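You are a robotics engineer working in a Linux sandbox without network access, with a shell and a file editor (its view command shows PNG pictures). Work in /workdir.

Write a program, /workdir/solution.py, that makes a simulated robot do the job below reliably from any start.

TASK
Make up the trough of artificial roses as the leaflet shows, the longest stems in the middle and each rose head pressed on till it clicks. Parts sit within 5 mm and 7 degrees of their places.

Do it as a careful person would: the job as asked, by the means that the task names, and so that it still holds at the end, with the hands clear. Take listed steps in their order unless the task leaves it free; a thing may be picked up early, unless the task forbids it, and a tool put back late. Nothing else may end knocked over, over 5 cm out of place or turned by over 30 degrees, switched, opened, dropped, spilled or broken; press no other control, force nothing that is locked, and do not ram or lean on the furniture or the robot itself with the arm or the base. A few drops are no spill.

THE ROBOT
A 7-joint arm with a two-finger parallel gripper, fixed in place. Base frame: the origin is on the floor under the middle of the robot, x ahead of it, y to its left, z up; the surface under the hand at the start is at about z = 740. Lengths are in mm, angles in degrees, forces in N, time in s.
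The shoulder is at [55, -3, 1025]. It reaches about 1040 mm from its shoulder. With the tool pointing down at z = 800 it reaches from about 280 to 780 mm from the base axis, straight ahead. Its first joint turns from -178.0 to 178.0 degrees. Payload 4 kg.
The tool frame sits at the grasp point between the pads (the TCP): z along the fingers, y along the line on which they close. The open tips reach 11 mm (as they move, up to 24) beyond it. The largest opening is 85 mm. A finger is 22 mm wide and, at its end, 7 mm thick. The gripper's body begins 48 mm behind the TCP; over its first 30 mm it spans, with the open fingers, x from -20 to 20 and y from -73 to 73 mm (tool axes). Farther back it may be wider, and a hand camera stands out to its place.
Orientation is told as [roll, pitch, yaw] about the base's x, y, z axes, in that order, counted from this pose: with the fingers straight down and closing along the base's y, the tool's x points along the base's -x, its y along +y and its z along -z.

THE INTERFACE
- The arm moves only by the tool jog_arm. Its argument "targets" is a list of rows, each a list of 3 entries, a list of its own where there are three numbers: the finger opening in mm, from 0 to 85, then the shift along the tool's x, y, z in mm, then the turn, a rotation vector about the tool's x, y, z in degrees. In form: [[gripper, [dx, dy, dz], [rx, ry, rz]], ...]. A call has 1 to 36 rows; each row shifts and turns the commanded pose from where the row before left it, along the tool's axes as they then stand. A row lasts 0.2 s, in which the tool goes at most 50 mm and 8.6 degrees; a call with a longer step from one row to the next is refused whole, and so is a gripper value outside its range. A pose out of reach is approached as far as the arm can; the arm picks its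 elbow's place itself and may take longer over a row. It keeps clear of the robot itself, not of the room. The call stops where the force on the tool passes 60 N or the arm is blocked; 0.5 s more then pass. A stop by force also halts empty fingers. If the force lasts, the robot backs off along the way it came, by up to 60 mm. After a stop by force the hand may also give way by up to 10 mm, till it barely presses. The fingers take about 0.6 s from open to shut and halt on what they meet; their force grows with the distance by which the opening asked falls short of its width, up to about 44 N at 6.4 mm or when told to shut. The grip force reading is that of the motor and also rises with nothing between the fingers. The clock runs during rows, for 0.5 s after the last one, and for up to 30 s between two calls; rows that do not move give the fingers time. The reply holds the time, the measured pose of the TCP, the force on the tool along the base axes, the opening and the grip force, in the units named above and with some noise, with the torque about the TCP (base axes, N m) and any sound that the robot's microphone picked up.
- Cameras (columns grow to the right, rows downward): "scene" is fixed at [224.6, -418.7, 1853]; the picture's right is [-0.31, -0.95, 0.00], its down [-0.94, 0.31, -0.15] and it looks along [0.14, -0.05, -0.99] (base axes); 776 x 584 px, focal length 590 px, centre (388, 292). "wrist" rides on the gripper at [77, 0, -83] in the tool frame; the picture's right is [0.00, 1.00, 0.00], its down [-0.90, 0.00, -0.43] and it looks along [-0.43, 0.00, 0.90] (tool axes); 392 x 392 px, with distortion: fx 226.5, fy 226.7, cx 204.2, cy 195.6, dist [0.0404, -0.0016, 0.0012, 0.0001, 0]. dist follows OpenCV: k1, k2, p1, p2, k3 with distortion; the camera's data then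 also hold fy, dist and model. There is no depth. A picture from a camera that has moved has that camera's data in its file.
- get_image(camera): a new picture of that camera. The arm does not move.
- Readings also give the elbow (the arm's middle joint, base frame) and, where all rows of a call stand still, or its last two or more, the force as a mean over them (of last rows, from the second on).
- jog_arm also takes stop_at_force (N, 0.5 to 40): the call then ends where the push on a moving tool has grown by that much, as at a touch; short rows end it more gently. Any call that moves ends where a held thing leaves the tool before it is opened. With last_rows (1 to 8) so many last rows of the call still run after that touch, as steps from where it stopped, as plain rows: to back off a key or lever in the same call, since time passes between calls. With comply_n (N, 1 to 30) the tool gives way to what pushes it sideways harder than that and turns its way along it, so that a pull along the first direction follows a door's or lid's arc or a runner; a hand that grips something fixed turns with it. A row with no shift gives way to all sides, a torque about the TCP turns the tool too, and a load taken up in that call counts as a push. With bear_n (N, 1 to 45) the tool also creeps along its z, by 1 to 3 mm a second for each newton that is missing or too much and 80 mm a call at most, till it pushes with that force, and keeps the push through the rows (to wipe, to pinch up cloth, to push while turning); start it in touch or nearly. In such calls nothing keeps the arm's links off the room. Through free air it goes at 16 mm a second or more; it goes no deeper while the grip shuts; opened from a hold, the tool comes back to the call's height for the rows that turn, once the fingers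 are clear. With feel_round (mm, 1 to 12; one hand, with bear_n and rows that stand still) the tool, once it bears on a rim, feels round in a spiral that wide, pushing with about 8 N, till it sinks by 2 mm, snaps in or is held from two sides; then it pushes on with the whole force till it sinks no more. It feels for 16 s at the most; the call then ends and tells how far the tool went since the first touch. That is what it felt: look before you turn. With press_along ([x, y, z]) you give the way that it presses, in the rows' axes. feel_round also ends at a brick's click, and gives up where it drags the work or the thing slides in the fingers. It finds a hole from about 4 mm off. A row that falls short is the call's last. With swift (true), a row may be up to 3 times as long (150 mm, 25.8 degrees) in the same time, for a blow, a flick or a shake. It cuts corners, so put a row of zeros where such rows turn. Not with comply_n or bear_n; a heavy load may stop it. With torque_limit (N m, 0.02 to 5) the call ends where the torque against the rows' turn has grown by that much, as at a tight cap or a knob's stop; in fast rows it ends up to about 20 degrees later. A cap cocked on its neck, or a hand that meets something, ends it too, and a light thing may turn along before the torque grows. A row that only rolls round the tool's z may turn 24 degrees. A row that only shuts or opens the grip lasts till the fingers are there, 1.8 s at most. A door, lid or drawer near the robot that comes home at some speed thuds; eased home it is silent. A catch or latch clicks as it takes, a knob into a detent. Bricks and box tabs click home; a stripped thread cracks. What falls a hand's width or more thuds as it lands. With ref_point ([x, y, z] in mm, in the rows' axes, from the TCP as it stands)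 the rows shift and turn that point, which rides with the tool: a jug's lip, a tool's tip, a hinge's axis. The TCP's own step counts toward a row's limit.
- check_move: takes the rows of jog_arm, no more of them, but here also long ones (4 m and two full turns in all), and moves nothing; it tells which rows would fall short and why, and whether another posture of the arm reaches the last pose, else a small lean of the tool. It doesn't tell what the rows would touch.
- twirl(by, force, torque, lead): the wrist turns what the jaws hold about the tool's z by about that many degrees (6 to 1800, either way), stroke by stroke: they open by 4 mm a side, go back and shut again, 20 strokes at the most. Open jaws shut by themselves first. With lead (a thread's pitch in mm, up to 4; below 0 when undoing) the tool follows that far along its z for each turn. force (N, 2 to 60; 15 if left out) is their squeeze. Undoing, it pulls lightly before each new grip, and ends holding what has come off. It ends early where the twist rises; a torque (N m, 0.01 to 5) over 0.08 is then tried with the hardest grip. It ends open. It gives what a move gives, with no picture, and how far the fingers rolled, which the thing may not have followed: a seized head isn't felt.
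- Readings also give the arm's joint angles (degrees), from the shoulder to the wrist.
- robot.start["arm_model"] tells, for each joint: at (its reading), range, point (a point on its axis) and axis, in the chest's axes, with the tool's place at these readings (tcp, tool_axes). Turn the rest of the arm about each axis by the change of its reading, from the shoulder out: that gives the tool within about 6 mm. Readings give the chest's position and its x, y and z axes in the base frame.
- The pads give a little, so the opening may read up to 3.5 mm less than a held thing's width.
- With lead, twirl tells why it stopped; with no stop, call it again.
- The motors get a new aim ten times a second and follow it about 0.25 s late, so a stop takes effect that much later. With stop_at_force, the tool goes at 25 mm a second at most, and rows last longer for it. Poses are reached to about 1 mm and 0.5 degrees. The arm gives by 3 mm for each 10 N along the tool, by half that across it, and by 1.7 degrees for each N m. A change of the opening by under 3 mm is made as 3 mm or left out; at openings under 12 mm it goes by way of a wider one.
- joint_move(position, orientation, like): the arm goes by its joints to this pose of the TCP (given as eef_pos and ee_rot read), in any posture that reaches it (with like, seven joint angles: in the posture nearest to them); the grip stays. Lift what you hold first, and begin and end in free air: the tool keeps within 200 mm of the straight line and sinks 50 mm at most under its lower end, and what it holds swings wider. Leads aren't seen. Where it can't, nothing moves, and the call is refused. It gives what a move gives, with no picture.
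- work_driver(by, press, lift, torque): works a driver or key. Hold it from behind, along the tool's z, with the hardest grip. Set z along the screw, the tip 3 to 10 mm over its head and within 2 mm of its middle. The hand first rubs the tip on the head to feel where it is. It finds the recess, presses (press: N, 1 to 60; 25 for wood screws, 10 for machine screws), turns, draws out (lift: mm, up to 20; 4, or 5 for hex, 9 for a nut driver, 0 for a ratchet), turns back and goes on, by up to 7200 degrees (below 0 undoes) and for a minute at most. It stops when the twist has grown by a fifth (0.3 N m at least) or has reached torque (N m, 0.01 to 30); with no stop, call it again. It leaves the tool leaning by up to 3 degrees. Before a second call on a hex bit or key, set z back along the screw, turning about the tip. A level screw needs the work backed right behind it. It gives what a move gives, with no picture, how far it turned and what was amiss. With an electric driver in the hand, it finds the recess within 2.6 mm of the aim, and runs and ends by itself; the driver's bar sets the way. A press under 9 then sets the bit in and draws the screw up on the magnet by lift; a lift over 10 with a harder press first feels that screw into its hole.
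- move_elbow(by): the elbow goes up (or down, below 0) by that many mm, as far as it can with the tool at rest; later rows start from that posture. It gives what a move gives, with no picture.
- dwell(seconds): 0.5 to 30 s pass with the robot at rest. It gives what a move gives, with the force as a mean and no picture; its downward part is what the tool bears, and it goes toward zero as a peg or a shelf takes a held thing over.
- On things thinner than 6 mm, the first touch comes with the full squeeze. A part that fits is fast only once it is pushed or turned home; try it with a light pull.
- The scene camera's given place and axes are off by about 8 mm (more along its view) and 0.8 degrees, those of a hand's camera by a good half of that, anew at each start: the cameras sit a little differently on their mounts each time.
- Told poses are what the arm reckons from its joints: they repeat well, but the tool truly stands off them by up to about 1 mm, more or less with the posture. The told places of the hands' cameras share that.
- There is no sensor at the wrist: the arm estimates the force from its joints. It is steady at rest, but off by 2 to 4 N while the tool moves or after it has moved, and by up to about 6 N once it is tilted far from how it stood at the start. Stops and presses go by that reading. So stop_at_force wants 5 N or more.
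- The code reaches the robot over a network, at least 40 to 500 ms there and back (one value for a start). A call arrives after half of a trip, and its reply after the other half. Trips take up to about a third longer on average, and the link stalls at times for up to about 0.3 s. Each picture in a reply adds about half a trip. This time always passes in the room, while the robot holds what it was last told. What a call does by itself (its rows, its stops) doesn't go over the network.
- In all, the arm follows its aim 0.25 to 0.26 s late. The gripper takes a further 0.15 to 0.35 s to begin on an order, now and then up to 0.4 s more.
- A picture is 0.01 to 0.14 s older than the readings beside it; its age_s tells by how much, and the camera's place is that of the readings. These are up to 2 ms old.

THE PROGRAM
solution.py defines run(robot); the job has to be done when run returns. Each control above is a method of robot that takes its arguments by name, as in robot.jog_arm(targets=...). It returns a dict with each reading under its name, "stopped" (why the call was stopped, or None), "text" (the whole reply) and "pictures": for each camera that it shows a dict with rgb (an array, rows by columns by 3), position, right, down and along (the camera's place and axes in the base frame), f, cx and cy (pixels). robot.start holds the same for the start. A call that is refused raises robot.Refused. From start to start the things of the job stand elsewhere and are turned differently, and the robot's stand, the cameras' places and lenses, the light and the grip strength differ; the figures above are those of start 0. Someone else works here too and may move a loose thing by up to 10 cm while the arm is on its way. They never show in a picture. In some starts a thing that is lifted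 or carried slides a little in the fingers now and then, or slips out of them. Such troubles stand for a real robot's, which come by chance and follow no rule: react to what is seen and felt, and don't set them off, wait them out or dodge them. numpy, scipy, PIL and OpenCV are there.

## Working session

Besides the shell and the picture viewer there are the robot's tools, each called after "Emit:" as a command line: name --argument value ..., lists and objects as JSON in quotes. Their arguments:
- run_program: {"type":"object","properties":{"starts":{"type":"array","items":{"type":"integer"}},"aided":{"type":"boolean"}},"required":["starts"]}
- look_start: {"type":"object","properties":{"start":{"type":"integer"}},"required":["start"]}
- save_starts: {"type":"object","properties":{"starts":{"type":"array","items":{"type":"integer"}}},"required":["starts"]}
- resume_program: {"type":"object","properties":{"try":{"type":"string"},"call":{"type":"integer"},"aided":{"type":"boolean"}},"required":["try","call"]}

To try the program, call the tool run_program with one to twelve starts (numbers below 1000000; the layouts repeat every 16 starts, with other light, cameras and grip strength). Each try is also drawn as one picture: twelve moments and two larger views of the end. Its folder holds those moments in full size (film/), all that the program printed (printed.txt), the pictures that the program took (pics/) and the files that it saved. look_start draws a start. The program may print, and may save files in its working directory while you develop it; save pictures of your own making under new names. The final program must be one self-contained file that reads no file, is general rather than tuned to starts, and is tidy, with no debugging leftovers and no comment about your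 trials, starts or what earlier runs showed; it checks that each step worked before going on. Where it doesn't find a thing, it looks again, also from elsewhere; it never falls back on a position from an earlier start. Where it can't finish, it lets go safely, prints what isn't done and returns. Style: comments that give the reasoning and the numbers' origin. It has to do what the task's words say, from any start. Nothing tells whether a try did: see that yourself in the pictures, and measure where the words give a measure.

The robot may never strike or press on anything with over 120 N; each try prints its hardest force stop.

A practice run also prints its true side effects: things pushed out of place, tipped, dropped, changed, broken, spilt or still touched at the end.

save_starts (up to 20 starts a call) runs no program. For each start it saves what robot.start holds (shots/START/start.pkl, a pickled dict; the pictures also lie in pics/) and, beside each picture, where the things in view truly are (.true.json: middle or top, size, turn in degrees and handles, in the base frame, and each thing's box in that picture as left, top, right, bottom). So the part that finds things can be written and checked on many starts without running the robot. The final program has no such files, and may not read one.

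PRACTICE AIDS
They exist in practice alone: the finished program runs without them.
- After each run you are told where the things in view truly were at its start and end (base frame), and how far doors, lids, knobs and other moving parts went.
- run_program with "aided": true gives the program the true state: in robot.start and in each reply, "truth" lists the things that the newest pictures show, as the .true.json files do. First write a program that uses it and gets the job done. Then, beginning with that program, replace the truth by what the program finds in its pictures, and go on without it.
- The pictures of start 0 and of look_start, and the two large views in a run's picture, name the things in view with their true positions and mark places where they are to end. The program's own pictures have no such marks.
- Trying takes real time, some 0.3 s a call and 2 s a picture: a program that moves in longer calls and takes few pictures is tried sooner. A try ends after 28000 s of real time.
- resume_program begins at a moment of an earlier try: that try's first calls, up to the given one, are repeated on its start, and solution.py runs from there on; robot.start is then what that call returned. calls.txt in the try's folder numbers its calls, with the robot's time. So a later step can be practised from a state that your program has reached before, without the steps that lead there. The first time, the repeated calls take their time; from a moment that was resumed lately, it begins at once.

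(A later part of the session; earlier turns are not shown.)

```bash
cd /workdir && wc -l dev/parts/*.py dev/debug.py && cat dev/parts/00_head.py dev/parts/10_geom.py dev/parts/20_arm.py
```

```text
    17 dev/parts/00_head.py
   152 dev/parts/10_geom.py
   266 dev/parts/20_arm.py
   286 dev/parts/30_view.py
   173 dev/parts/40_eye.py
   497 dev/parts/50_things.py
   263 dev/parts/55_scene.py
   368 dev/parts/60_job.py
   132 dev/debug.py
  2154 total
"""Makes up the rose trough in the leaflet's order.

Moss blocks go into the two bays, stems into the moss from the outside in (short, medium, long),
and the heads onto them (yellow, pink, white). Everything is measured with the hand camera, whose
mount is calibrated first. Every move is planned against a model of what the pictures showed.
Lengths are in mm, angles in degrees, forces in N; places are in the base frame unless stated.
"""
import contextlib
import copy
import itertools

import cv2
import numpy as np
from scipy import ndimage
from scipy.spatial import cKDTree
from scipy.spatial.transform import Rotation


# ---------------------------------------------------------------------------------------------
# Geometry
# ---------------------------------------------------------------------------------------------
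EX, EY, UP = np.eye(3)
TOOL_AT_ZERO = np.diag([-1.0, 1.0, -1.0])       # the tool's axes where ee_rot reads 0, 0, 0


def norm(v):
    return np.linalg.norm(v, axis=-1)


def unit(v):
    v = np.asarray(v, float)
    return v / np.maximum(norm(v), 1e-9)[..., None]


def level(v):
    """The horizontal part of a vector."""
    return np.asarray(v, float) * [1, 1, 0]


def heading(degrees):
    return np.array([np.cos(np.radians(degrees)), np.sin(np.radians(degrees)), 0.0])


def angle(a, b):
    return np.degrees(np.arccos(np.clip(np.sum(unit(a) * unit(b), axis=-1), -1, 1)))


def turn(axis, degrees):
    return Rotation.from_rotvec(unit(axis) * degrees, degrees=True).as_matrix()


def axes(z, x_hint):
    """A rotation with the given z whose x lies as near to x_hint as it can."""
    z = unit(z)
    if norm(np.cross(z, unit(x_hint))) < 1e-4:
        x_hint = EX if abs(z[0]) < 0.9 else EY
    y = unit(np.cross(z, x_hint))
    return np.column_stack([np.cross(y, z), y, z])


class Pose:
    """A rigid placement: origin p, and axes as the columns of R."""

    def __init__(self, p=(0, 0, 0), R=None):
        self.p = np.array(p, float)
        self.R = np.eye(3) if R is None else np.array(R, float)

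    x = property(lambda self: self.R[:, 0])
    y = property(lambda self: self.R[:, 1])
    z = property(lambda self: self.R[:, 2])

    def __matmul__(self, other):
        return Pose(self.p + self.R @ other.p, self.R @ other.R)

    def __call__(self, points):
        return np.asarray(points, float) @ self.R.T + self.p

    def local(self, points):
        return (np.asarray(points, float) - self.p) @ self.R

    def inverse(self):
        return Pose(-self.R.T @ self.p, self.R.T)

    def shifted(self, by):
        return Pose(self.p + by, self.R)

    def nudged(self, step):
        """Moved by step[:3] (mm) and turned by step[3:] (degrees) along its own axes."""
        return self @ Pose(step[:3], Rotation.from_rotvec(step[3:6], degrees=True).as_matrix())

    def turn_to(self, other):
        return Rotation.from_matrix(self.R.T @ other.R).as_rotvec(degrees=True)

    def steps_to(self, other, length, degrees):
        """Even steps to another pose, of at most that length and turn."""
        spin = self.turn_to(other)
        count = max(1, int(np.ceil(max(norm(other.p - self.p) / length, norm(spin) / degrees))))
        return [Pose(self.p + t * (other.p - self.p), self.nudged(np.r_[0, 0, 0, t * spin]).R)
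                for t in np.arange(1, count + 1) / count]


class Box:
    def __init__(self, pose, size):
        self.pose, self.half = pose, np.array(size, float) / 2

    def distance(self, points):
        out = np.abs(self.pose.local(points)) - self.half
        return norm(np.maximum(out, 0)) + np.minimum(out.max(axis=-1), 0)


class Rod:
    """All that lies within radius of the segment from a to b."""

    def __init__(self, a, b, radius):
        self.a, self.span, self.radius = np.array(a, float), np.subtract(b, a), radius

    def distance(self, points):
        rel = points - self.a
        t = np.clip(rel @ self.span / max(self.span @ self.span, 1e-9), 0, 1)
        return norm(rel - t[..., None] * self.span) - self.radius


class Drum:
    """A cylinder round the pose's z, from the height low to high."""

    def __init__(self, pose, low, high, radius):
        self.pose, self.half = pose.shifted(pose.z * (low + high) / 2), np.array([radius, (high - low) / 2])

    def distance(self, points):
        local = self.pose.local(points)
        out = np.stack([norm(local[..., :2]), np.abs(local[..., 2])], axis=-1) - self.half
        return norm(np.maximum(out, 0)) + np.minimum(out.max(axis=-1), 0)


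class Cloud:
    """All that lies within radius of any of the points."""

    def __init__(self, points, radius):
        self.points, self.tree, self.radius = points, cKDTree(points), radius

    def distance(self, points):
        """Exact up to 120, which is all that matters; beyond, it tells no more than the truth."""
        outside = norm(points - points.clip(self.tree.mins, self.tree.maxes))
        return np.minimum(self.tree.query(points, distance_upper_bound=120)[0], outside.clip(120)) - self.radius


class Slab:
    """All that lies under the height z."""

    def __init__(self, z):
        self.z = z

    def distance(self, points):
        return points[..., 2] - self.z


def distance(shapes, points):
    return np.min([shape.distance(points) for shape in shapes], axis=0)


def shapes_of(things):
    return [shape for thing in things for shape in thing.shapes()]


def crowd_middle(points, radius):
    """The middle of the fullest neighbourhood of that radius."""
    cells = 12.0 * np.unique(np.rint(np.array(points) / 12), axis=0)
    near = max(cKDTree(cells).query_ball_point(cells, radius), key=len)
    return np.percentile(cells[near], (2, 98), axis=0).mean(axis=0)

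# ---------------------------------------------------------------------------------------------
# The arm: reach, clearance, paths
# ---------------------------------------------------------------------------------------------
OPEN = 85.0


class Setback(Exception):
    """A step did not go as planned; the caller looks again and tries anew."""


def finger_tip(opening):
    """How far the tips reach beyond the TCP: they swing on 57.5 mm links, from 11 to 24 mm."""
    return np.sqrt(57.5 ** 2 - (37 - (OPEN - opening) / 2) ** 2) - 33


def hand_balls(opening, mount):
    """Balls (x, y, z, radius in the tool frame) that cover fingers, gripper, camera and wrist."""
    half, tip = opening / 2, finger_tip(opening)
    side = [(x, half + 3.7, tip - back, 3.7) for x in (-7.3, 0, 7.3) for back in (3.7, 11, 18, 26, 34)]
    side += [(x, half + y, tip, 0) for x in (-11, 11) for y in (0, 7)]
    side += [(x, half + y, tip - back, r) for x in (-5, 5) for y, back, r in ((8, 20, 6), (11, 33, 8))]
    inner, outer = np.array([half + 8, tip - 44.5]), np.array([half + 25.5, tip - 51])
    knuckle = np.array([55 + 7 * opening / OPEN, -63 - 24 * opening / OPEN])
    for t in (0, 0.33, 0.66, 1):
        side += [(x, *(inner + t * ([13, -77] - inner)), 7.5) for x in (-12, 0, 12)]
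        side.append((0, *(outer + t * (knuckle - outer)), 11))
    side += [(0, 20, -68, 21), (0, 40, -80, 16), (62, 24, -160, 26)]
    middle = [(0, 0, -68, 21), (0, 0, -100, 41), (0, 0, -128, 42), (0, 0, -165, 49), (0, 0, -205, 49),
              (0, 0, -255, 52), (0, 0, -310, 58), (62, 0, -160, 26), (55, 0, -120, 18),
              (*mount((0, 0, -10)), 23)]
    side = np.array(side, float)
    return np.vstack([side, side * [1, -1, 1, 1], middle])


class Arm:
    """Moves the tool along checked paths, with the elbow up and the wrist bent one way."""

    def __init__(self, robot):
        self.robot = robot
        self.reply = robot.start
        self.aim = self.pose                    # the commanded pose, from which rows count
        self.opening = OPEN                     # the commanded opening
        self.load = None                        # balls of the held thing, in the tool frame
        self.sounds = ""
        self.rng = np.random.default_rng(0)
        model = robot.start["arm_model"]
        joints = np.array(model["point"]) + robot.start["chest position"]
        self.shoulder = np.array([*joints[0, :2], joints[1, 2]])
        self.upper, self.fore = norm(joints[3] - joints[1]), norm(joints[5] - joints[3])
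        self.hand = norm(np.array(model["tcp"]) - model["point"][5])
        self.mount = NOMINAL_MOUNT              # the hand camera in the tool frame

    # ---- readings
    @property
    def pose(self):
        rotation = Rotation.from_euler("xyz", self.reply["ee_rot"], degrees=True).as_matrix()
        return Pose(self.reply["eef_pos"], rotation @ TOOL_AT_ZERO)

    @property
    def force(self):
        return np.array(self.reply["force"], float)

    @property
    def gap(self):
        return self.reply["opening"]

    # ---- kinematics, for arrays of places p and tool directions z
    def _links(self, p, z):
        """Elbow, wrist, the shoulder's distance to it, and the axes of the elbow and wrist joints."""
        wrist = p - self.hand * z
        reach = norm(wrist - self.shoulder)
        out = unit(wrist - self.shoulder)
        hinge = unit(np.cross(UP, out))
        along = np.clip((reach ** 2 + self.upper ** 2 - self.fore ** 2) / (2 * reach), 0, self.upper)
        elbow = (self.shoulder + along[..., None] * out
                 + np.sqrt(self.upper ** 2 - along ** 2)[..., None] * np.cross(out, hinge))
        return elbow, wrist, reach, hinge, unit(np.cross(wrist - elbow, z))

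    def roll(self, p, R):
        """The last joint's angle."""
        pitch = self._links(p, R[..., 2])[4]
        return np.degrees(np.arctan2(np.sum(pitch * R[..., 0], -1), -np.sum(pitch * R[..., 1], -1)))

    def with_roll(self, p, z, roll):
        """The tool's axes for a direction and an angle of the last joint."""
        pitch = self._links(p, z)[4]
        across, roll = np.cross(z, pitch), np.radians(roll)[..., None]
        x = np.sin(roll) * pitch + np.cos(roll) * across
        return np.stack([x, np.cross(z, x), z], axis=-1)

    def ease(self, p, R):
        """How far poses keep from the joints' limits and from postures in which joints race.

        Those are a straight elbow or wrist and an upright upper arm. Below 0 is ruled out. The
        unit is about a degree; 2 mm of reach count as one.
        """
        z = R[..., 2]
        elbow, wrist, reach, hinge, pitch = self._links(p, z)
        bend = angle(wrist - elbow, z)
        lean = 90 - angle(elbow - self.shoulder, level(wrist - self.shoulder))
        return np.min([(self.upper + self.fore - 9 - reach) / 2, (reach - 290) / 2, lean - 7,
                       (norm(level(wrist - self.shoulder)) - 220) / 2, bend - 22, 113 - bend,
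                       125 - angle(hinge, pitch), 160 - np.abs(self.roll(p, R))], axis=0)

    def gaps(self, p, R, shapes, opening=None, load=None):
        """For each pose and shape, the least distance from hand, forearm and load to it."""
        balls = hand_balls(self.opening if opening is None else opening, self.mount)
        if load is not None:
            balls = np.vstack([balls, load])
        elbow, wrist = self._links(p, R[..., 2])[:2]
        forearm = wrist[:, None] + np.array([0.2, 0.4, 0.7])[:, None] * (elbow - wrist)[:, None]
        centres = np.concatenate([p[:, None] + balls[:, :3] @ R.transpose(0, 2, 1), forearm], axis=1)
        radii = np.r_[balls[:, 3], 55, 55, 55]
        # A ball that stays over 40 from a shape in all these poses needs no closer look.
        middles = centres.mean(axis=0)
        extents = norm(centres - middles).max(axis=0) + radii + 40
        gaps = np.full((len(p), len(shapes)), 40.0)
        for k, shape in enumerate(shapes):
            near = shape.distance(middles) < extents
            if near.any():
                gaps[:, k] = (shape.distance(centres[:, near]) - radii[near]).min(axis=1, initial=40)
        return gaps

    def clearance(self, p, R, shapes, opening=None, load=None):
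        return self.gaps(p, R, shapes, opening, load).min(axis=1)

    # ---- paths
    def _node(self, pose):
        return np.r_[pose.p, pose.z, self.roll(pose.p, pose.R)]

    @staticmethod
    def _length(a, b):
        """The length of a leg; a degree counts as the 3 mm that it moves the hand's far parts."""
        return norm(a[..., :3] - b[..., :3]) + 3 * angle(a[..., 3:6], b[..., 3:6]) + 1.5 * np.abs(a[..., 6] - b[..., 6])

    def effort(self, p, R, start=None):
        """How long the ways to these poses are, from start or from where the tool is."""
        nodes = np.concatenate([p, R[..., 2], self.roll(p, R)[..., None]], axis=-1)
        return self._length(self._node(start or self.aim), nodes)

    def _leg(self, a, b, spacing):
        """Poses from node a to node b. The last joint turns evenly, so it never meets its stop."""
        t = np.linspace(0, 1, 2 + int(self._length(a, b) / spacing))[:, None]
        nodes = a + t * (b - a)
        p, z = nodes[:, :3], unit(nodes[:, 3:6])
        return p, self.with_roll(p, z, nodes[:, 6])

    def plan(self, goal, shapes, margin):
        """Nodes of a short free path to goal, or None."""
        first, last = self._node(self.aim), self._node(goal)
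        ends_p, ends_R = np.array([self.aim.p, goal.p]), np.array([self.aim.R, goal.R])
        tight = self.gaps(ends_p, ends_R, shapes, load=self.load)
        stiff = min(self.ease(ends_p, ends_R).min() - 1, 0)

        def free(a, b):
            p, R = self._leg(a, b, 14)
            if self.ease(p, R).min() < stiff:
                return False
            # Where an end is itself tight, the margin grows from what it has: steeply up to 0, then slowly.
            away = norm(p[:, None] - ends_p)[..., None]
            need = np.minimum(tight + 0.6 * away, np.maximum(tight, 0) + 0.12 * away).min(axis=1) - 1
            return all(np.all(self.gaps(p[k::4], R[k::4], shapes, load=self.load) >= need[k::4].clip(max=margin))
                       for k in (2, 0, 1, 3) if len(p) > k)

        def cost(route):
            return sum(self._length(a, b) + 40 for a, b in zip(route, route[1:]))

        def stray(node, spread):
            shift = np.r_[self.rng.normal(0, spread, 2), abs(self.rng.normal(0, spread))]
            lean = node[3:6] + self.rng.normal(0, spread / 500, 3) - self.rng.uniform(0, spread / 100) * UP
            return np.r_[node[:3] + shift, unit(lean), np.clip(node[6] + self.rng.normal(0, spread / 4), -150, 150)]

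        def moved(node, by):
            return np.r_[node[:3] + by, node[3:]]

        if free(first, last):
            return [first, last]
        routes = []
        for rise in (25, 60, 110, 170):
            top = max(first[2], last[2]) + rise
            routes += [[first, moved(first, (top - first[2]) * UP), moved(last, (top - last[2]) * UP), last],
                       [first, moved(first, -rise * first[3:6]), moved(last, -rise * last[3:6]), last]]
        routes += [[first, stray(first + self.rng.uniform() * (last - first), 90), last] for _ in range(60)]
        for route in sorted(routes, key=cost):
            if all(free(a, b) for a, b in zip(route, route[1:])):
                return route
        # No simple route: grow a tree of free legs from either end until they can be joined.
        trees = [[[first]], [[last]]]
        for k in range(700):
            mine, other = trees[k % 2], trees[1 - k % 2]
            branch = mine[self.rng.integers(len(mine))]
            node = stray(branch[-1], self.rng.choice([30, 60, 120]))
            if not free(branch[-1], node):
                continue
            mine.append(branch + [node])
            for twig in sorted(other, key=lambda b: self._length(b[-1], node))[:2]:
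                if free(node, twig[-1]):
                    route = (mine[-1] + twig[::-1])[::-1 if k % 2 else 1]
                    short = [0]
                    while short[-1] < len(route) - 1:
                        short.append(next(j for j in range(len(route) - 1, short[-1], -1)
                                          if j == short[-1] + 1 or free(route[short[-1]], route[j])))
                    return [route[j] for j in short]
        return None

    # ---- moves
    def _take(self, reply):
        self.reply = reply
        self.sounds += "".join(line for line in reply["text"].splitlines() if line.startswith("heard"))

    def follow(self, poses, **options):
        """Runs one row for each pose; gives the reason if the call was stopped."""
        for at in range(0, len(poses), 36):
            rows, last = [], self.aim
            for pose in poses[at:at + 36]:
                rows.append([self.opening, last.local(pose.p).tolist(), last.turn_to(pose).tolist()])
                last = pose
            self._take(self.robot.jog_arm(targets=rows, **options))
            self.aim = last
            if self.reply["stopped"] or "out of reach" in self.reply["text"]:
                self.aim = self.pose
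                return self.reply["stopped"] or "fell short"
        return None

    def line(self, goal, step=25.0, **options):
        """Moves straight to goal by rows of at most step mm."""
        return self.follow(self.aim.steps_to(goal, step, 6), **options)

    def travel(self, goal, shapes, must=True):
        """Goes to goal round the shapes; tells whether there was a way."""
        route = self.plan(goal, shapes, 18) or self.plan(goal, shapes, 9)
        if route is None:
            if must:
                raise Setback("there is no free way")
            return False
        poses = []
        for a, b in zip(route, route[1:]):
            leg = [Pose(*pose) for pose in zip(*self._leg(a, b, 5))]
            kept = [leg[0]]
            for pose, after in zip(leg[1:], leg[2:]):
                if norm(after.p - kept[-1].p) > 42 or norm(kept[-1].turn_to(after)) > 8:
                    kept.append(pose)
            # The arm follows 0.25 s late; a row at rest keeps it from cutting the corner.
            poses += kept[1:] + [leg[-1], leg[-1]]
        poses.pop()
        # The elbow swings out as the wrist goes round the base, so it is raised every 30 degrees.
        wrists = np.array([level(pose.p - self.hand * pose.z - self.shoulder) for pose in [self.aim] + poses])
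        swing = np.cumsum(angle(wrists[:-1], wrists[1:]))
        stage = np.floor(swing / (swing[-1] + 0.01) * np.ceil(swing[-1] / 30))
        for k in np.unique(stage):
            stopped = self.follow([pose for pose, s in zip(poses, stage) if s == k])
            self.raise_elbow()
            if stopped:
                raise Setback(f"a move ended early: {stopped}")
        return True

    def raise_elbow(self):
        """Brings the elbow back over the arm's plane, where the reach model has it."""
        if norm(self._links(self.aim.p, self.aim.z)[0] - self.reply["elbow"]) > 35:
            with contextlib.suppress(self.robot.Refused):
                self._take(self.robot.move_elbow(by=150.0))

    def grip(self, opening):
        self.opening = float(opening)
        return self.follow([self.aim])
```

```bash
cd /workdir && cat dev/parts/30_view.py dev/parts/40_eye.py
```

```text
# ---------------------------------------------------------------------------------------------
# Pictures
# ---------------------------------------------------------------------------------------------
# Hue range, least and most saturation of each material, once the table top is balanced to grey.
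COLOURS = {
    "pink": (-40, -8, 0.28, 1), "clay": (3, 20, 0.40, 1), "wood": (22, 42, 0.16, 0.55),
    "yellow": (35, 52, 0.50, 1), "olive": (76, 107, 0.28, 1), "leaf": (112, 155, 0.20, 1),
    "green": (62, 160, 0.18, 1), "any": (-60, 160, 0.14, 1),
}


def grown(mask, pixels):
    return cv2.dilate(np.uint8(mask), cv2.getStructuringElement(cv2.MORPH_ELLIPSE, (2 * pixels + 1,) * 2)) > 0


def camera_pose(picture):
    R = np.column_stack([picture["right"], picture["down"], picture["along"]])
    return Pose(picture["position"], Rotation.from_matrix(R).as_matrix())


def table_grey(rgb):
    """The colour of the table top: that of the brighter of the nearly colourless pixels."""
    smooth = cv2.GaussianBlur(rgb.astype(np.float32), (0, 0), 1)
    high, low = smooth.max(axis=2), smooth.min(axis=2)
    plain = high - low < 0.3 * high
    return np.median(smooth[plain & (high >= np.percentile(high[plain], 80))], axis=0)


class View:
    """A picture with its camera. fix is the true camera's pose within the told one."""

    def __init__(self, picture, grey=None, fix=Pose(), opening=None):
        self.told, self.fix, self.opening = camera_pose(picture), fix, opening
        self.focal = np.array([picture["f"], picture.get("fy", picture["f"])])
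        self.centre = np.array([picture["cx"], picture["cy"]])
        self.dist = np.array(picture.get("dist", np.zeros(5)), float)
        self.raw = picture["rgb"]
        self.screens = []                       # the shape of what the hand held
        self.size = np.array(self.raw.shape[1::-1])
        self.balance(table_grey(self.raw) if grey is None else grey)

    def balance(self, grey):
        self.rgb = cv2.GaussianBlur((self.raw / grey).astype(np.float32), (0, 0), 0.7)
        self.masks = {}

    @property
    def pose(self):
        return self.told @ self.fix

    @property
    def greenness(self):
        """Green less red. It is linear in the colours, so blur does not shift its edges."""
        return self.rgb[..., 1] - self.rgb[..., 0]

    def mask(self, colour):
        if colour in self.masks:
            return self.masks[colour]
        if colour == "moss":                    # a stem in front of wood looks olive too, but is narrow
            found = ndimage.binary_opening(self.mask("olive"), np.ones((9, 9)))
            found = grown(found, 3) & self.mask("green")
        elif colour == "stem":
            beside = grown(self.mask("moss"), 2) & grown(~self.mask("green"), 3)
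            found = self.mask("green") & ~beside & (self.mask("leaf") | ~self.mask("moss"))
        else:
            hue, saturation, value = cv2.split(cv2.cvtColor(self.rgb, cv2.COLOR_RGB2HSV))
            low, high, least, most = COLOURS[colour]
            found = (((hue - low) % 360 <= high - low) & (saturation >= least) & (saturation <= most)
                     & (saturation * value > 0.03) & self.unmasked())
        self.masks[colour] = found
        return found

    def unmasked(self):
        """The pixels that the gripper does not cover."""
        if "hand" not in self.masks:
            covered = np.zeros(self.raw.shape[:2], np.uint8)
            if self.opening is not None:
                mount = NOMINAL_MOUNT @ self.fix
                for part in gripper_outline(self.opening):
                    hull = cv2.convexHull(np.int32(self.pixels(mount.local(part)) + 0.5))
                    cv2.fillConvexPoly(covered, hull, 1)
            self.masks["hand"] = ~grown(covered, 2)
        return self.masks["hand"]

    def pixels(self, local):
        """Columns and rows of points given in the camera's frame; far off for those behind it."""
        x, y = np.moveaxis(np.clip(local[..., :2] / np.maximum(local[..., 2:], 1e-3), -3, 3), -1, 0)
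        k1, k2, p1, p2, _ = self.dist
        r2 = x * x + y * y
        radial = 1 + np.minimum(r2, 3) * (k1 + k2 * np.minimum(r2, 3))
        bent = [x * radial + 2 * p1 * x * y + p2 * (r2 + 2 * x * x), y * radial + 2 * p2 * x * y + p1 * (r2 + 2 * y * y)]
        return np.stack(bent, axis=-1) * self.focal + self.centre

    def project(self, points):
        return self.pixels(self.pose.local(points))

    def rays(self, pixels):
        matrix = np.array([[self.focal[0], 0, self.centre[0]], [0, self.focal[1], self.centre[1]], [0, 0, 1]])
        flat = cv2.undistortPoints(np.vstack([pixels, self.centre])[:, None], matrix, self.dist)[:-1, 0]
        return unit(np.c_[flat, np.ones(len(flat))] @ self.pose.R.T)

    def on_level(self, pixels, z):
        """Where the pixels' rays meet the height z."""
        rays, eye = self.rays(pixels), self.pose.p
        return eye + rays * ((z - eye[2]) / np.minimum(rays[:, 2], -0.02))[:, None]

    def scale(self, points):
        """Pixels for each mm at these points."""
        return self.focal[0] / np.maximum(self.pose.local(points)[..., 2], 1)

    def at(self, image, pixels, outside=0):
        """The image's values at the nearest pixels."""
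        index = np.rint(pixels).astype(int)
        inside = np.all((index >= 2) & (index < self.size - 2), axis=-1)
        index = index * inside[..., None]
        return np.where(inside, image[index[..., 1], index[..., 0]], outside)

    def shows(self, pixels):
        return self.at(self.unmasked(), pixels, False)

    def sample(self, image, pixels):
        return ndimage.map_coordinates(image, [pixels[..., 1], pixels[..., 0]], order=1, mode="nearest")

    def normals(self, points, along, outward):
        """In the picture: the points, and unit normals of their edges that point outward."""
        here = self.project(points)
        normal = unit(self.project(points + 0.5 * along) - here)[:, ::-1] * [1, -1]
        return here, normal * np.sign(np.sum(normal * (self.project(points + 0.5 * outward) - here), -1))[:, None]

    def steepest_fall(self, image, here, normal, reach, least):
        """Looks up to reach px either way along each normal for the place where the image falls most.

        Gives the offsets in px, NaN where there is no fall of at least least per px.
        """
        steps = np.arange(-reach - 1.5, reach + 1.51, 0.5)
        lines = here[:, None] + steps[:, None] * normal[:, None]
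        beside = normal[:, None, ::-1] * [1, -1]
        profile = np.mean([self.sample(image, lines + k * beside) for k in (-1, 0, 1)], axis=0)
        fall = -ndimage.gaussian_filter1d(profile, 1.4, axis=1, order=1, mode="nearest") * 2
        best = 2 + np.argmax(fall[:, 2:-2] * (1 - 0.3 * (steps[2:-2] / reach) ** 2), axis=1)
        before, peak, after = (fall[np.arange(len(best)), best + k] for k in (-1, 0, 1))
        offset = steps[best] + 0.25 * np.clip((before - after) / np.minimum(before - 2 * peak + after, -1e-9), -2, 2)
        good = (peak > least) & (np.abs(offset) < reach) & self.shows(here + offset[:, None] * normal)
        return np.where(good, offset, np.nan)


NOMINAL_MOUNT = Pose((77, 0, -83.4), axes((-0.4305, 0, 0.9026), EY))


def gripper_outline(opening):
    """Corner sets, in the tool frame, of convex parts that cover what the camera sees of the gripper."""
    half, tip = opening / 2, finger_tip(opening)

    def prism(width, profile):
        return np.array([(x, y, z) for x in (-width, width) for y, z in profile])

    parts = [prism(11, [(half, tip), (half + 7.5, tip), (half, tip - 38), (half + 7.5, tip - 38)]),
             prism(14, [(half + 7, tip - 8), (half + 20, tip - 35), (half + 7, tip - 38)]),
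             prism(20, [(half + 1, tip - 40), (half + 14, tip - 37), (half + 34, tip - 48), (70, -75), (7, -77)])]
    return parts + [part * [1, -1, 1] for part in parts] + [prism(20, [(-30, -62), (30, -62), (-30, -75), (30, -75)])]


def edge_points(corners, spacing, margin=3):
    """Points round a flat convex polygon, with the edge's direction and the outward direction."""
    corners, rows = np.array(corners, float), []
    for a, b in zip(corners, np.roll(corners, -1, axis=0)):
        along, middle = unit(b - a), (a + b) / 2 - corners.mean(axis=0)
        for s in np.linspace(margin, norm(b - a) - margin, max(2, int(norm(b - a) / spacing))):
            rows.append([a + s * along, along, unit(middle - (middle @ along) * along)])
    return np.moveaxis(np.array(rows), 1, 0)


def rectangle(x0, x1, y0, y1, z):
    return [(x0, y0, z), (x1, y0, z), (x1, y1, z), (x0, y1, z)]


def solve(residuals, x, give, scale):
    """Least squares in px that gives little weight to errors beyond scale.

    give tells how far from 0 each unknown may well be; that holds those that the pictures don't.
    """
    hold = 1 / np.square(give)
    for _ in range(5):
        errors = residuals(x)
        slopes = np.column_stack([(residuals(x + 0.01 * e) - errors) / 0.01 for e in np.eye(len(x))])
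        weighed = slopes.T / (1 + (errors / scale) ** 2)
        x = x - np.linalg.solve(weighed @ slopes + np.diag(hold), weighed @ errors + hold * x)
    return x


class Edges:
    """Edge points of a model, matched with the edges in one picture."""

    def __init__(self, view, pose, image, outline, reach, least=0.012):
        points, along, outward = outline
        here, normal = view.normals(pose(points), along @ pose.R.T, outward @ pose.R.T)
        offset = view.steepest_fall(image, here, normal, reach, least)
        found = np.isfinite(offset)
        self.view, self.expected = view, np.count_nonzero(view.shows(here))
        self.points, self.normal = points[found], normal[found]
        self.pixels = here[found] + offset[found, None] * self.normal

    def errors(self, pose):
        return np.sum((self.view.project(pose(self.points)) - self.pixels) * self.normal, axis=-1)


def agreement(edges, pose, bias=0.0):
    """The share of the edge points in view that lie within 0.7 px of an edge in the picture."""
    close = sum(np.count_nonzero(np.abs(e.errors(pose) + bias) < 0.7) for e in edges)
    return close / max(sum(e.expected for e in edges), 8)


def fit(thing, views, reaches, give, pivot=None):
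    """Moves a thing so that its outline meets the pictures' edges; gives the agreement.

    give is along and about the axes of the pose pivot, which is the thing's own if left out.
    Blur makes dark things a little slimmer, which is not to be taken for distance: that is the
    seventh unknown, in px.
    """
    pivot = pivot or thing.pose
    rest, x = pivot.inverse() @ thing.pose, np.zeros(7)
    for reach in reaches:
        edges = [e for view in views for e in thing.edges(view, reach)]
        x = solve(lambda x: np.concatenate([e.errors(pivot.nudged(x) @ rest) for e in edges]) + x[6],
                  x, (*give, thing.BLUR), reach / 4)
        thing.pose = pivot.nudged(x) @ rest
    return agreement(edges, thing.pose, x[6])


def grid(*ranges):
    return np.stack(np.meshgrid(*ranges, indexing="ij"), axis=-1).astype(float)


def hidden(points, eye, shapes):
    """Which points the shapes hide from the eye."""
    sight = points[..., None, :] + unit(eye - points)[..., None, :] * np.arange(5, 150, 7)[:, None]
    return np.any([shape.distance(sight).min(axis=-1) < 1 for shape in shapes + [Slab(0)]], axis=0)


class Witnesses:
    """What several pictures say about where things of one colour are."""

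    def __init__(self, views, colour):
        # A pixel says 1 on that colour, -1 on grey ground, and 0 on anything else, which may hide it.
        # A pixel of slack covers the arm's own error of about 1 mm.
        self.views, self.colour = views, colour
        self.maps = [np.where(grown(view.mask(colour), 1), 1, -np.int8(~grown(view.mask("any"), 1) & view.unmasked()))
                     .astype(np.int8) for view in views]

    def verdicts(self, points):
        return np.array([view.at(image, view.project(points)) for view, image in zip(self.views, self.maps)])

    def presence(self, points, least=2):
        """1 where enough pictures agree on something, -1 where any shows empty space, else 0."""
        verdicts = self.verdicts(points)
        return np.where((verdicts < 0).any(axis=0), -1, np.int8(np.sum(verdicts > 0, axis=0) >= least))

    def support(self, points):
        """From -1 to 1: how well the points keep within that colour's exact outlines."""
        total, count = 0, 0
        for view in self.views:
            pixels = view.project(points)
            inside, other = view.at(view.mask(self.colour), pixels), view.at(view.mask("any"), pixels)
            total, count = total + np.where(inside, 1, np.where(other, 0, -1)) * view.shows(pixels), count + view.shows(pixels)
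        return total / np.maximum(count, 2)

    def explain(self, centres, radii):
        """What these balls cover no longer speaks for anything else."""
        for view, image in zip(self.views, self.maps):
            covered = np.zeros(image.shape, np.uint8)
            for pixel, radius in zip(view.project(centres), radii * view.scale(centres)):
                cv2.circle(covered, np.int32(pixel + 0.5).tolist(), int(min(radius, 60) + 2.5), 1, -1)
            image[(covered > 0) & (image > 0)] = 0


def best_rectangle(image, size, ring, yaws):
    """Where in the image a rectangle's inside is highest over a ring round it: (score, cell, yaw)."""
    reach = int(np.hypot(*size) / 2 + ring) + 1
    cells, found = grid(*[np.arange(-reach, reach + 1)] * 2), []
    for yaw in yaws:
        out = (np.abs(cells @ turn(UP, yaw)[:2, :2]) - np.array(size) / 2).max(axis=-1)
        inside, outside = (out <= 0) & (out > -4 * ring), (out > 0) & (out <= ring)
        score = cv2.filter2D(np.float32(image), -1, np.float32(inside / inside.sum() - outside / outside.sum()),
                             borderType=cv2.BORDER_CONSTANT)
        found.append((score.max(), np.unravel_index(score.argmax(), score.shape), yaw))
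    return max(found)


# ---------------------------------------------------------------------------------------------
# The hand camera: where to look from, its calibration, and depth from three pictures
# ---------------------------------------------------------------------------------------------
def finger_outline(opening):
    """Edges of the open fingers in the tool frame, each directed from its light to its dark side."""
    half, tip = opening / 2, finger_tip(opening)
    lines = [((-11, 0, -6), (-11, 0, -33), EX, 12), ((-6, 0, -0.86), (5, 0, -0.86), -UP, 4),
             ((11, 1.35, -6), (11, 1.35, -35), -EY, 12), ((11, 6.48, -18), (11, 6.48, -35), EY, 8),
             ((9, 0, -1.92), (9, 1.5, -1.92), -UP, 2), ((11, 2.6, -38.39), (11, 5.4, -38.39), -UP, 3)]
    rows = np.array([[point + (0, half, tip), unit(np.subtract(b, a)), dark]
                     for a, b, dark, count in lines for point in np.linspace(a, b, count)])
    return np.moveaxis(np.vstack([rows, rows * [1, -1, 1]]), 1, 0)


class Eye:
    """Takes pictures with the hand camera from places that the arm can safely reach."""

    def __init__(self, robot, arm):
        self.robot, self.arm = robot, arm
        self.grey, self.fix, self.last = None, Pose(), None

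    def snap(self):
        view = View(self.robot.get_image(camera="wrist")["pictures"]["wrist"], self.grey, self.fix, self.arm.gap)
        # The picture tells where the tool has come to rest; the next moves count from there.
        view.tool = self.arm.aim = view.told @ NOMINAL_MOUNT.inverse()
        if self.arm.load is not None:
            view.screens = [Cloud(view.tool(self.arm.load[:, :3]), 11)]
        self.last = view
        return view

    def foresee(self, tool):
        """The last picture's camera, as it would stand with the tool at that pose."""
        view = copy.copy(self.last)
        view.told = tool @ NOMINAL_MOUNT
        return view

    def look(self, target, distance, tilts, shapes, earlier=(), axis=None, screens=(), roll=None, toward=None):
        """Takes a picture of the target points, from a direction unlike the earlier pictures'.

        tilts are the angles from the vertical to choose from. For a long thing, give its axis:
        then only the direction round that counts. screens are shapes that could hide the target.
        roll (of the last joint) and toward (the direction to the camera) are wishes.
        """
        arm, target = self.arm, np.atleast_2d(target)
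        middle = target.mean(axis=0)
        backs = unit(np.array([heading(a) * np.sin(np.radians(t)) + UP * np.cos(np.radians(t))
                               for t in tilts for a in range(0, 360, 20)]))
        across = (lambda v: unit(v)) if axis is None else (lambda v: unit(np.cross(v, axis)))
        worth = np.zeros(len(backs))
        for view in earlier:
            likeness = across(backs) @ across(view.pose.p - middle)
            worth += 1200 * (np.abs(likeness) if axis is not None else np.maximum(likeness, 0)) ** 4
        if axis is not None:
            worth += 500 * (backs @ axis) ** 2
        if screens:
            worth += 2500 * hidden(target, (middle + distance * backs)[:, None], screens).mean(axis=1)
        if toward is not None:
            worth += 25 * angle(backs, toward)
        # The fingers fill the picture's lower corners, so the target goes 4 to 20 degrees above its middle.
        rays = [arm.mount.R @ (0, -np.sin(np.radians(a)), np.cos(np.radians(a))) for a in (4, 12, 20)]
        spins = Rotation.from_euler("z", range(0, 360, 20), degrees=True).as_matrix()
        turns = np.array([spin @ axes(ray, EX).T for ray in rays for spin in spins])
        R = np.concatenate([axes(-back, EX) @ turns for back in backs])
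        for farther in (1, 1.25, 1.6, 2.1):
            p = np.repeat(middle + farther * distance * backs, len(turns), axis=0) - R @ arm.mount.p
            ease = arm.ease(p, R)
            cost = np.repeat(worth, len(turns)) + arm.effort(p, R) + 15 * np.maximum(15 - ease, 0)
            if roll is not None:
                cost += 10 * np.abs(arm.roll(p, R) - roll)
            order = [k for k in np.argsort(cost) if ease[k] > 2]
            for batch in (order[at:at + 40] for at in range(0, len(order), 40)):
                clear = arm.clearance(p[batch], R[batch], shapes, load=arm.load) > 22
                for k in np.array(batch)[clear][:1]:
                    if arm.travel(Pose(p[k], R[k]), shapes, must=False):
                        return self.snap()
        raise Setback("there is no place to look from")

    def around(self, count, target, distance, tilts, shapes, earlier=(), **wishes):
        """The earlier pictures and count more."""
        views = list(earlier)
        for _ in range(count):
            views.append(self.look(target, distance, tilts, shapes, views, **wishes))
        return views

    def triple(self, target, distance, tilts, shapes, **wishes):
        """Three pictures for relief(), 45 mm apart; the steps lead back toward the robot."""
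        views = [self.look(target, distance, tilts, shapes, **wishes)]
        start, inward = self.arm.aim, unit(level(self.arm.shoulder - self.arm.aim.p))
        for side in (45, -45):
            self.arm.line(start.shifted(turn(UP, side) @ inward * 45))
            views.append(self.snap())
        return views

    def calibrate(self, views, trough):
        """Finds how the camera truly sits; gives the agreement of the trough's edges.

        The trough's rim, seen with the hand turned different ways, must stay in one place, and
        the fingers must show where they are known to be.
        """
        self.grey = np.median([table_grey(view.raw) for view in views], axis=0)
        for view in views:
            view.balance(self.grey)
        hand = copy.copy(views[0])
        hand.told, hand.opening, hand.masks = NOMINAL_MOUNT, None, {}
        fingers = np.mean([view.rgb.mean(axis=2) for view in views], axis=0)
        outline = finger_outline(views[0].opening)
        # The camera may sit 10 mm off, 20 px at the fingers: first try every shift, in steps of 1 mm.
        hand.fix, shifts = Pose(), grid(*[np.arange(-16, 17)] * 3).reshape(-1, 1, 3)
        normal = hand.normals(*outline)[1]
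        pixels = hand.pixels(NOMINAL_MOUNT.local(outline[0]) - shifts)
        fall = hand.at(fingers, pixels - normal) - hand.at(fingers, pixels + normal)
        start, x = trough.pose, np.r_[shifts[np.clip(fall, -0.05, 0.05).sum(axis=1).argmax(), 0], np.zeros(9)]

        def adopt(x):
            self.fix, trough.pose = Pose().nudged(x[:6]), start.nudged(x[6:])
            for view in views + [hand]:
                view.fix = self.fix

        def residuals(x):
            adopt(x)
            return np.concatenate([e.errors(trough.pose) for e in rim] + [3 * own.errors(Pose())])

        for reach in (9, 7, 5, 4, 3, 3, 2, 2):
            adopt(x)
            rim = [e for view in views for e in trough.edges(view, reach)]
            own = Edges(hand, Pose(), fingers, outline, 2.5, 0.01)
            x = solve(residuals, x, (8, 8, 8, 1, 1, 1) + trough.GIVE, reach / 4)
            for view in views:
                view.masks = {}
        adopt(x)
        self.arm.mount = NOMINAL_MOUNT @ self.fix
        return min(agreement(rim, trough.pose), agreement([own], Pose()))


def relief(views):
    """Points on patterned surfaces, and their colours' names, from three pictures taken close together.

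    The other two are warped onto the first for one depth after another; a pixel's depth is the
    one at which its surroundings match both.
    """
    first = views[0]
    matrix = np.array([[first.focal[0], 0, first.centre[0]], [0, first.focal[1], first.centre[1]], [0, 0, 1]])
    images = [cv2.undistort(np.sqrt(view.rgb.mean(axis=2)), matrix, view.dist) for view in views]
    shown = [cv2.undistort(np.float32(view.unmasked()), matrix, view.dist) for view in views]

    def mean(image):
        return cv2.blur(image, (7, 7))

    def spread(image):
        return np.sqrt(np.maximum(mean(image * image) - mean(image) ** 2, 0) + 0.004 ** 2)

    nearness, scores = np.linspace(1 / 1200, 1 / 110, 100), []
    for w in nearness:
        matches = []
        for view, image, valid in list(zip(views, images, shown))[1:]:
            step = view.pose.inverse() @ first.pose
            warp = matrix @ (step.R + np.outer(step.p, UP) * w) @ np.linalg.inv(matrix)
            image, valid = (cv2.warpPerspective(i, warp, tuple(first.size), flags=cv2.INTER_LINEAR | cv2.WARP_INVERSE_MAP)
                            for i in (image, valid))
            match = (mean(image * images[0]) - mean(image) * mean(images[0])) / (spread(image) * spread(images[0]))
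            matches.append(np.where(mean(valid * shown[0]) > 0.999, match, 0))
        scores.append(np.minimum(*matches))
    scores = np.array(scores)
    best, top = scores.argmax(axis=0), scores.max(axis=0)
    rival = np.where(np.abs(np.arange(len(nearness))[:, None, None] - best) > 3, scores, -1).max(axis=0)
    depth = np.where((top > 0.8) & (top - rival > 0.08), best, -1).astype(np.int16)
    cv2.filterSpeckles(depth, -1, 80, 1)
    rows, columns = np.nonzero(depth > 0)
    local = np.c_[columns, rows, np.ones(len(rows))] @ np.linalg.inv(matrix).T / nearness[depth[rows, columns], None]
    names = ("green", "pink", "yellow", "clay", "wood")
    return first.pose(local), np.select([first.at(first.mask(n), first.pixels(local), False) for n in names], names, "white")
```

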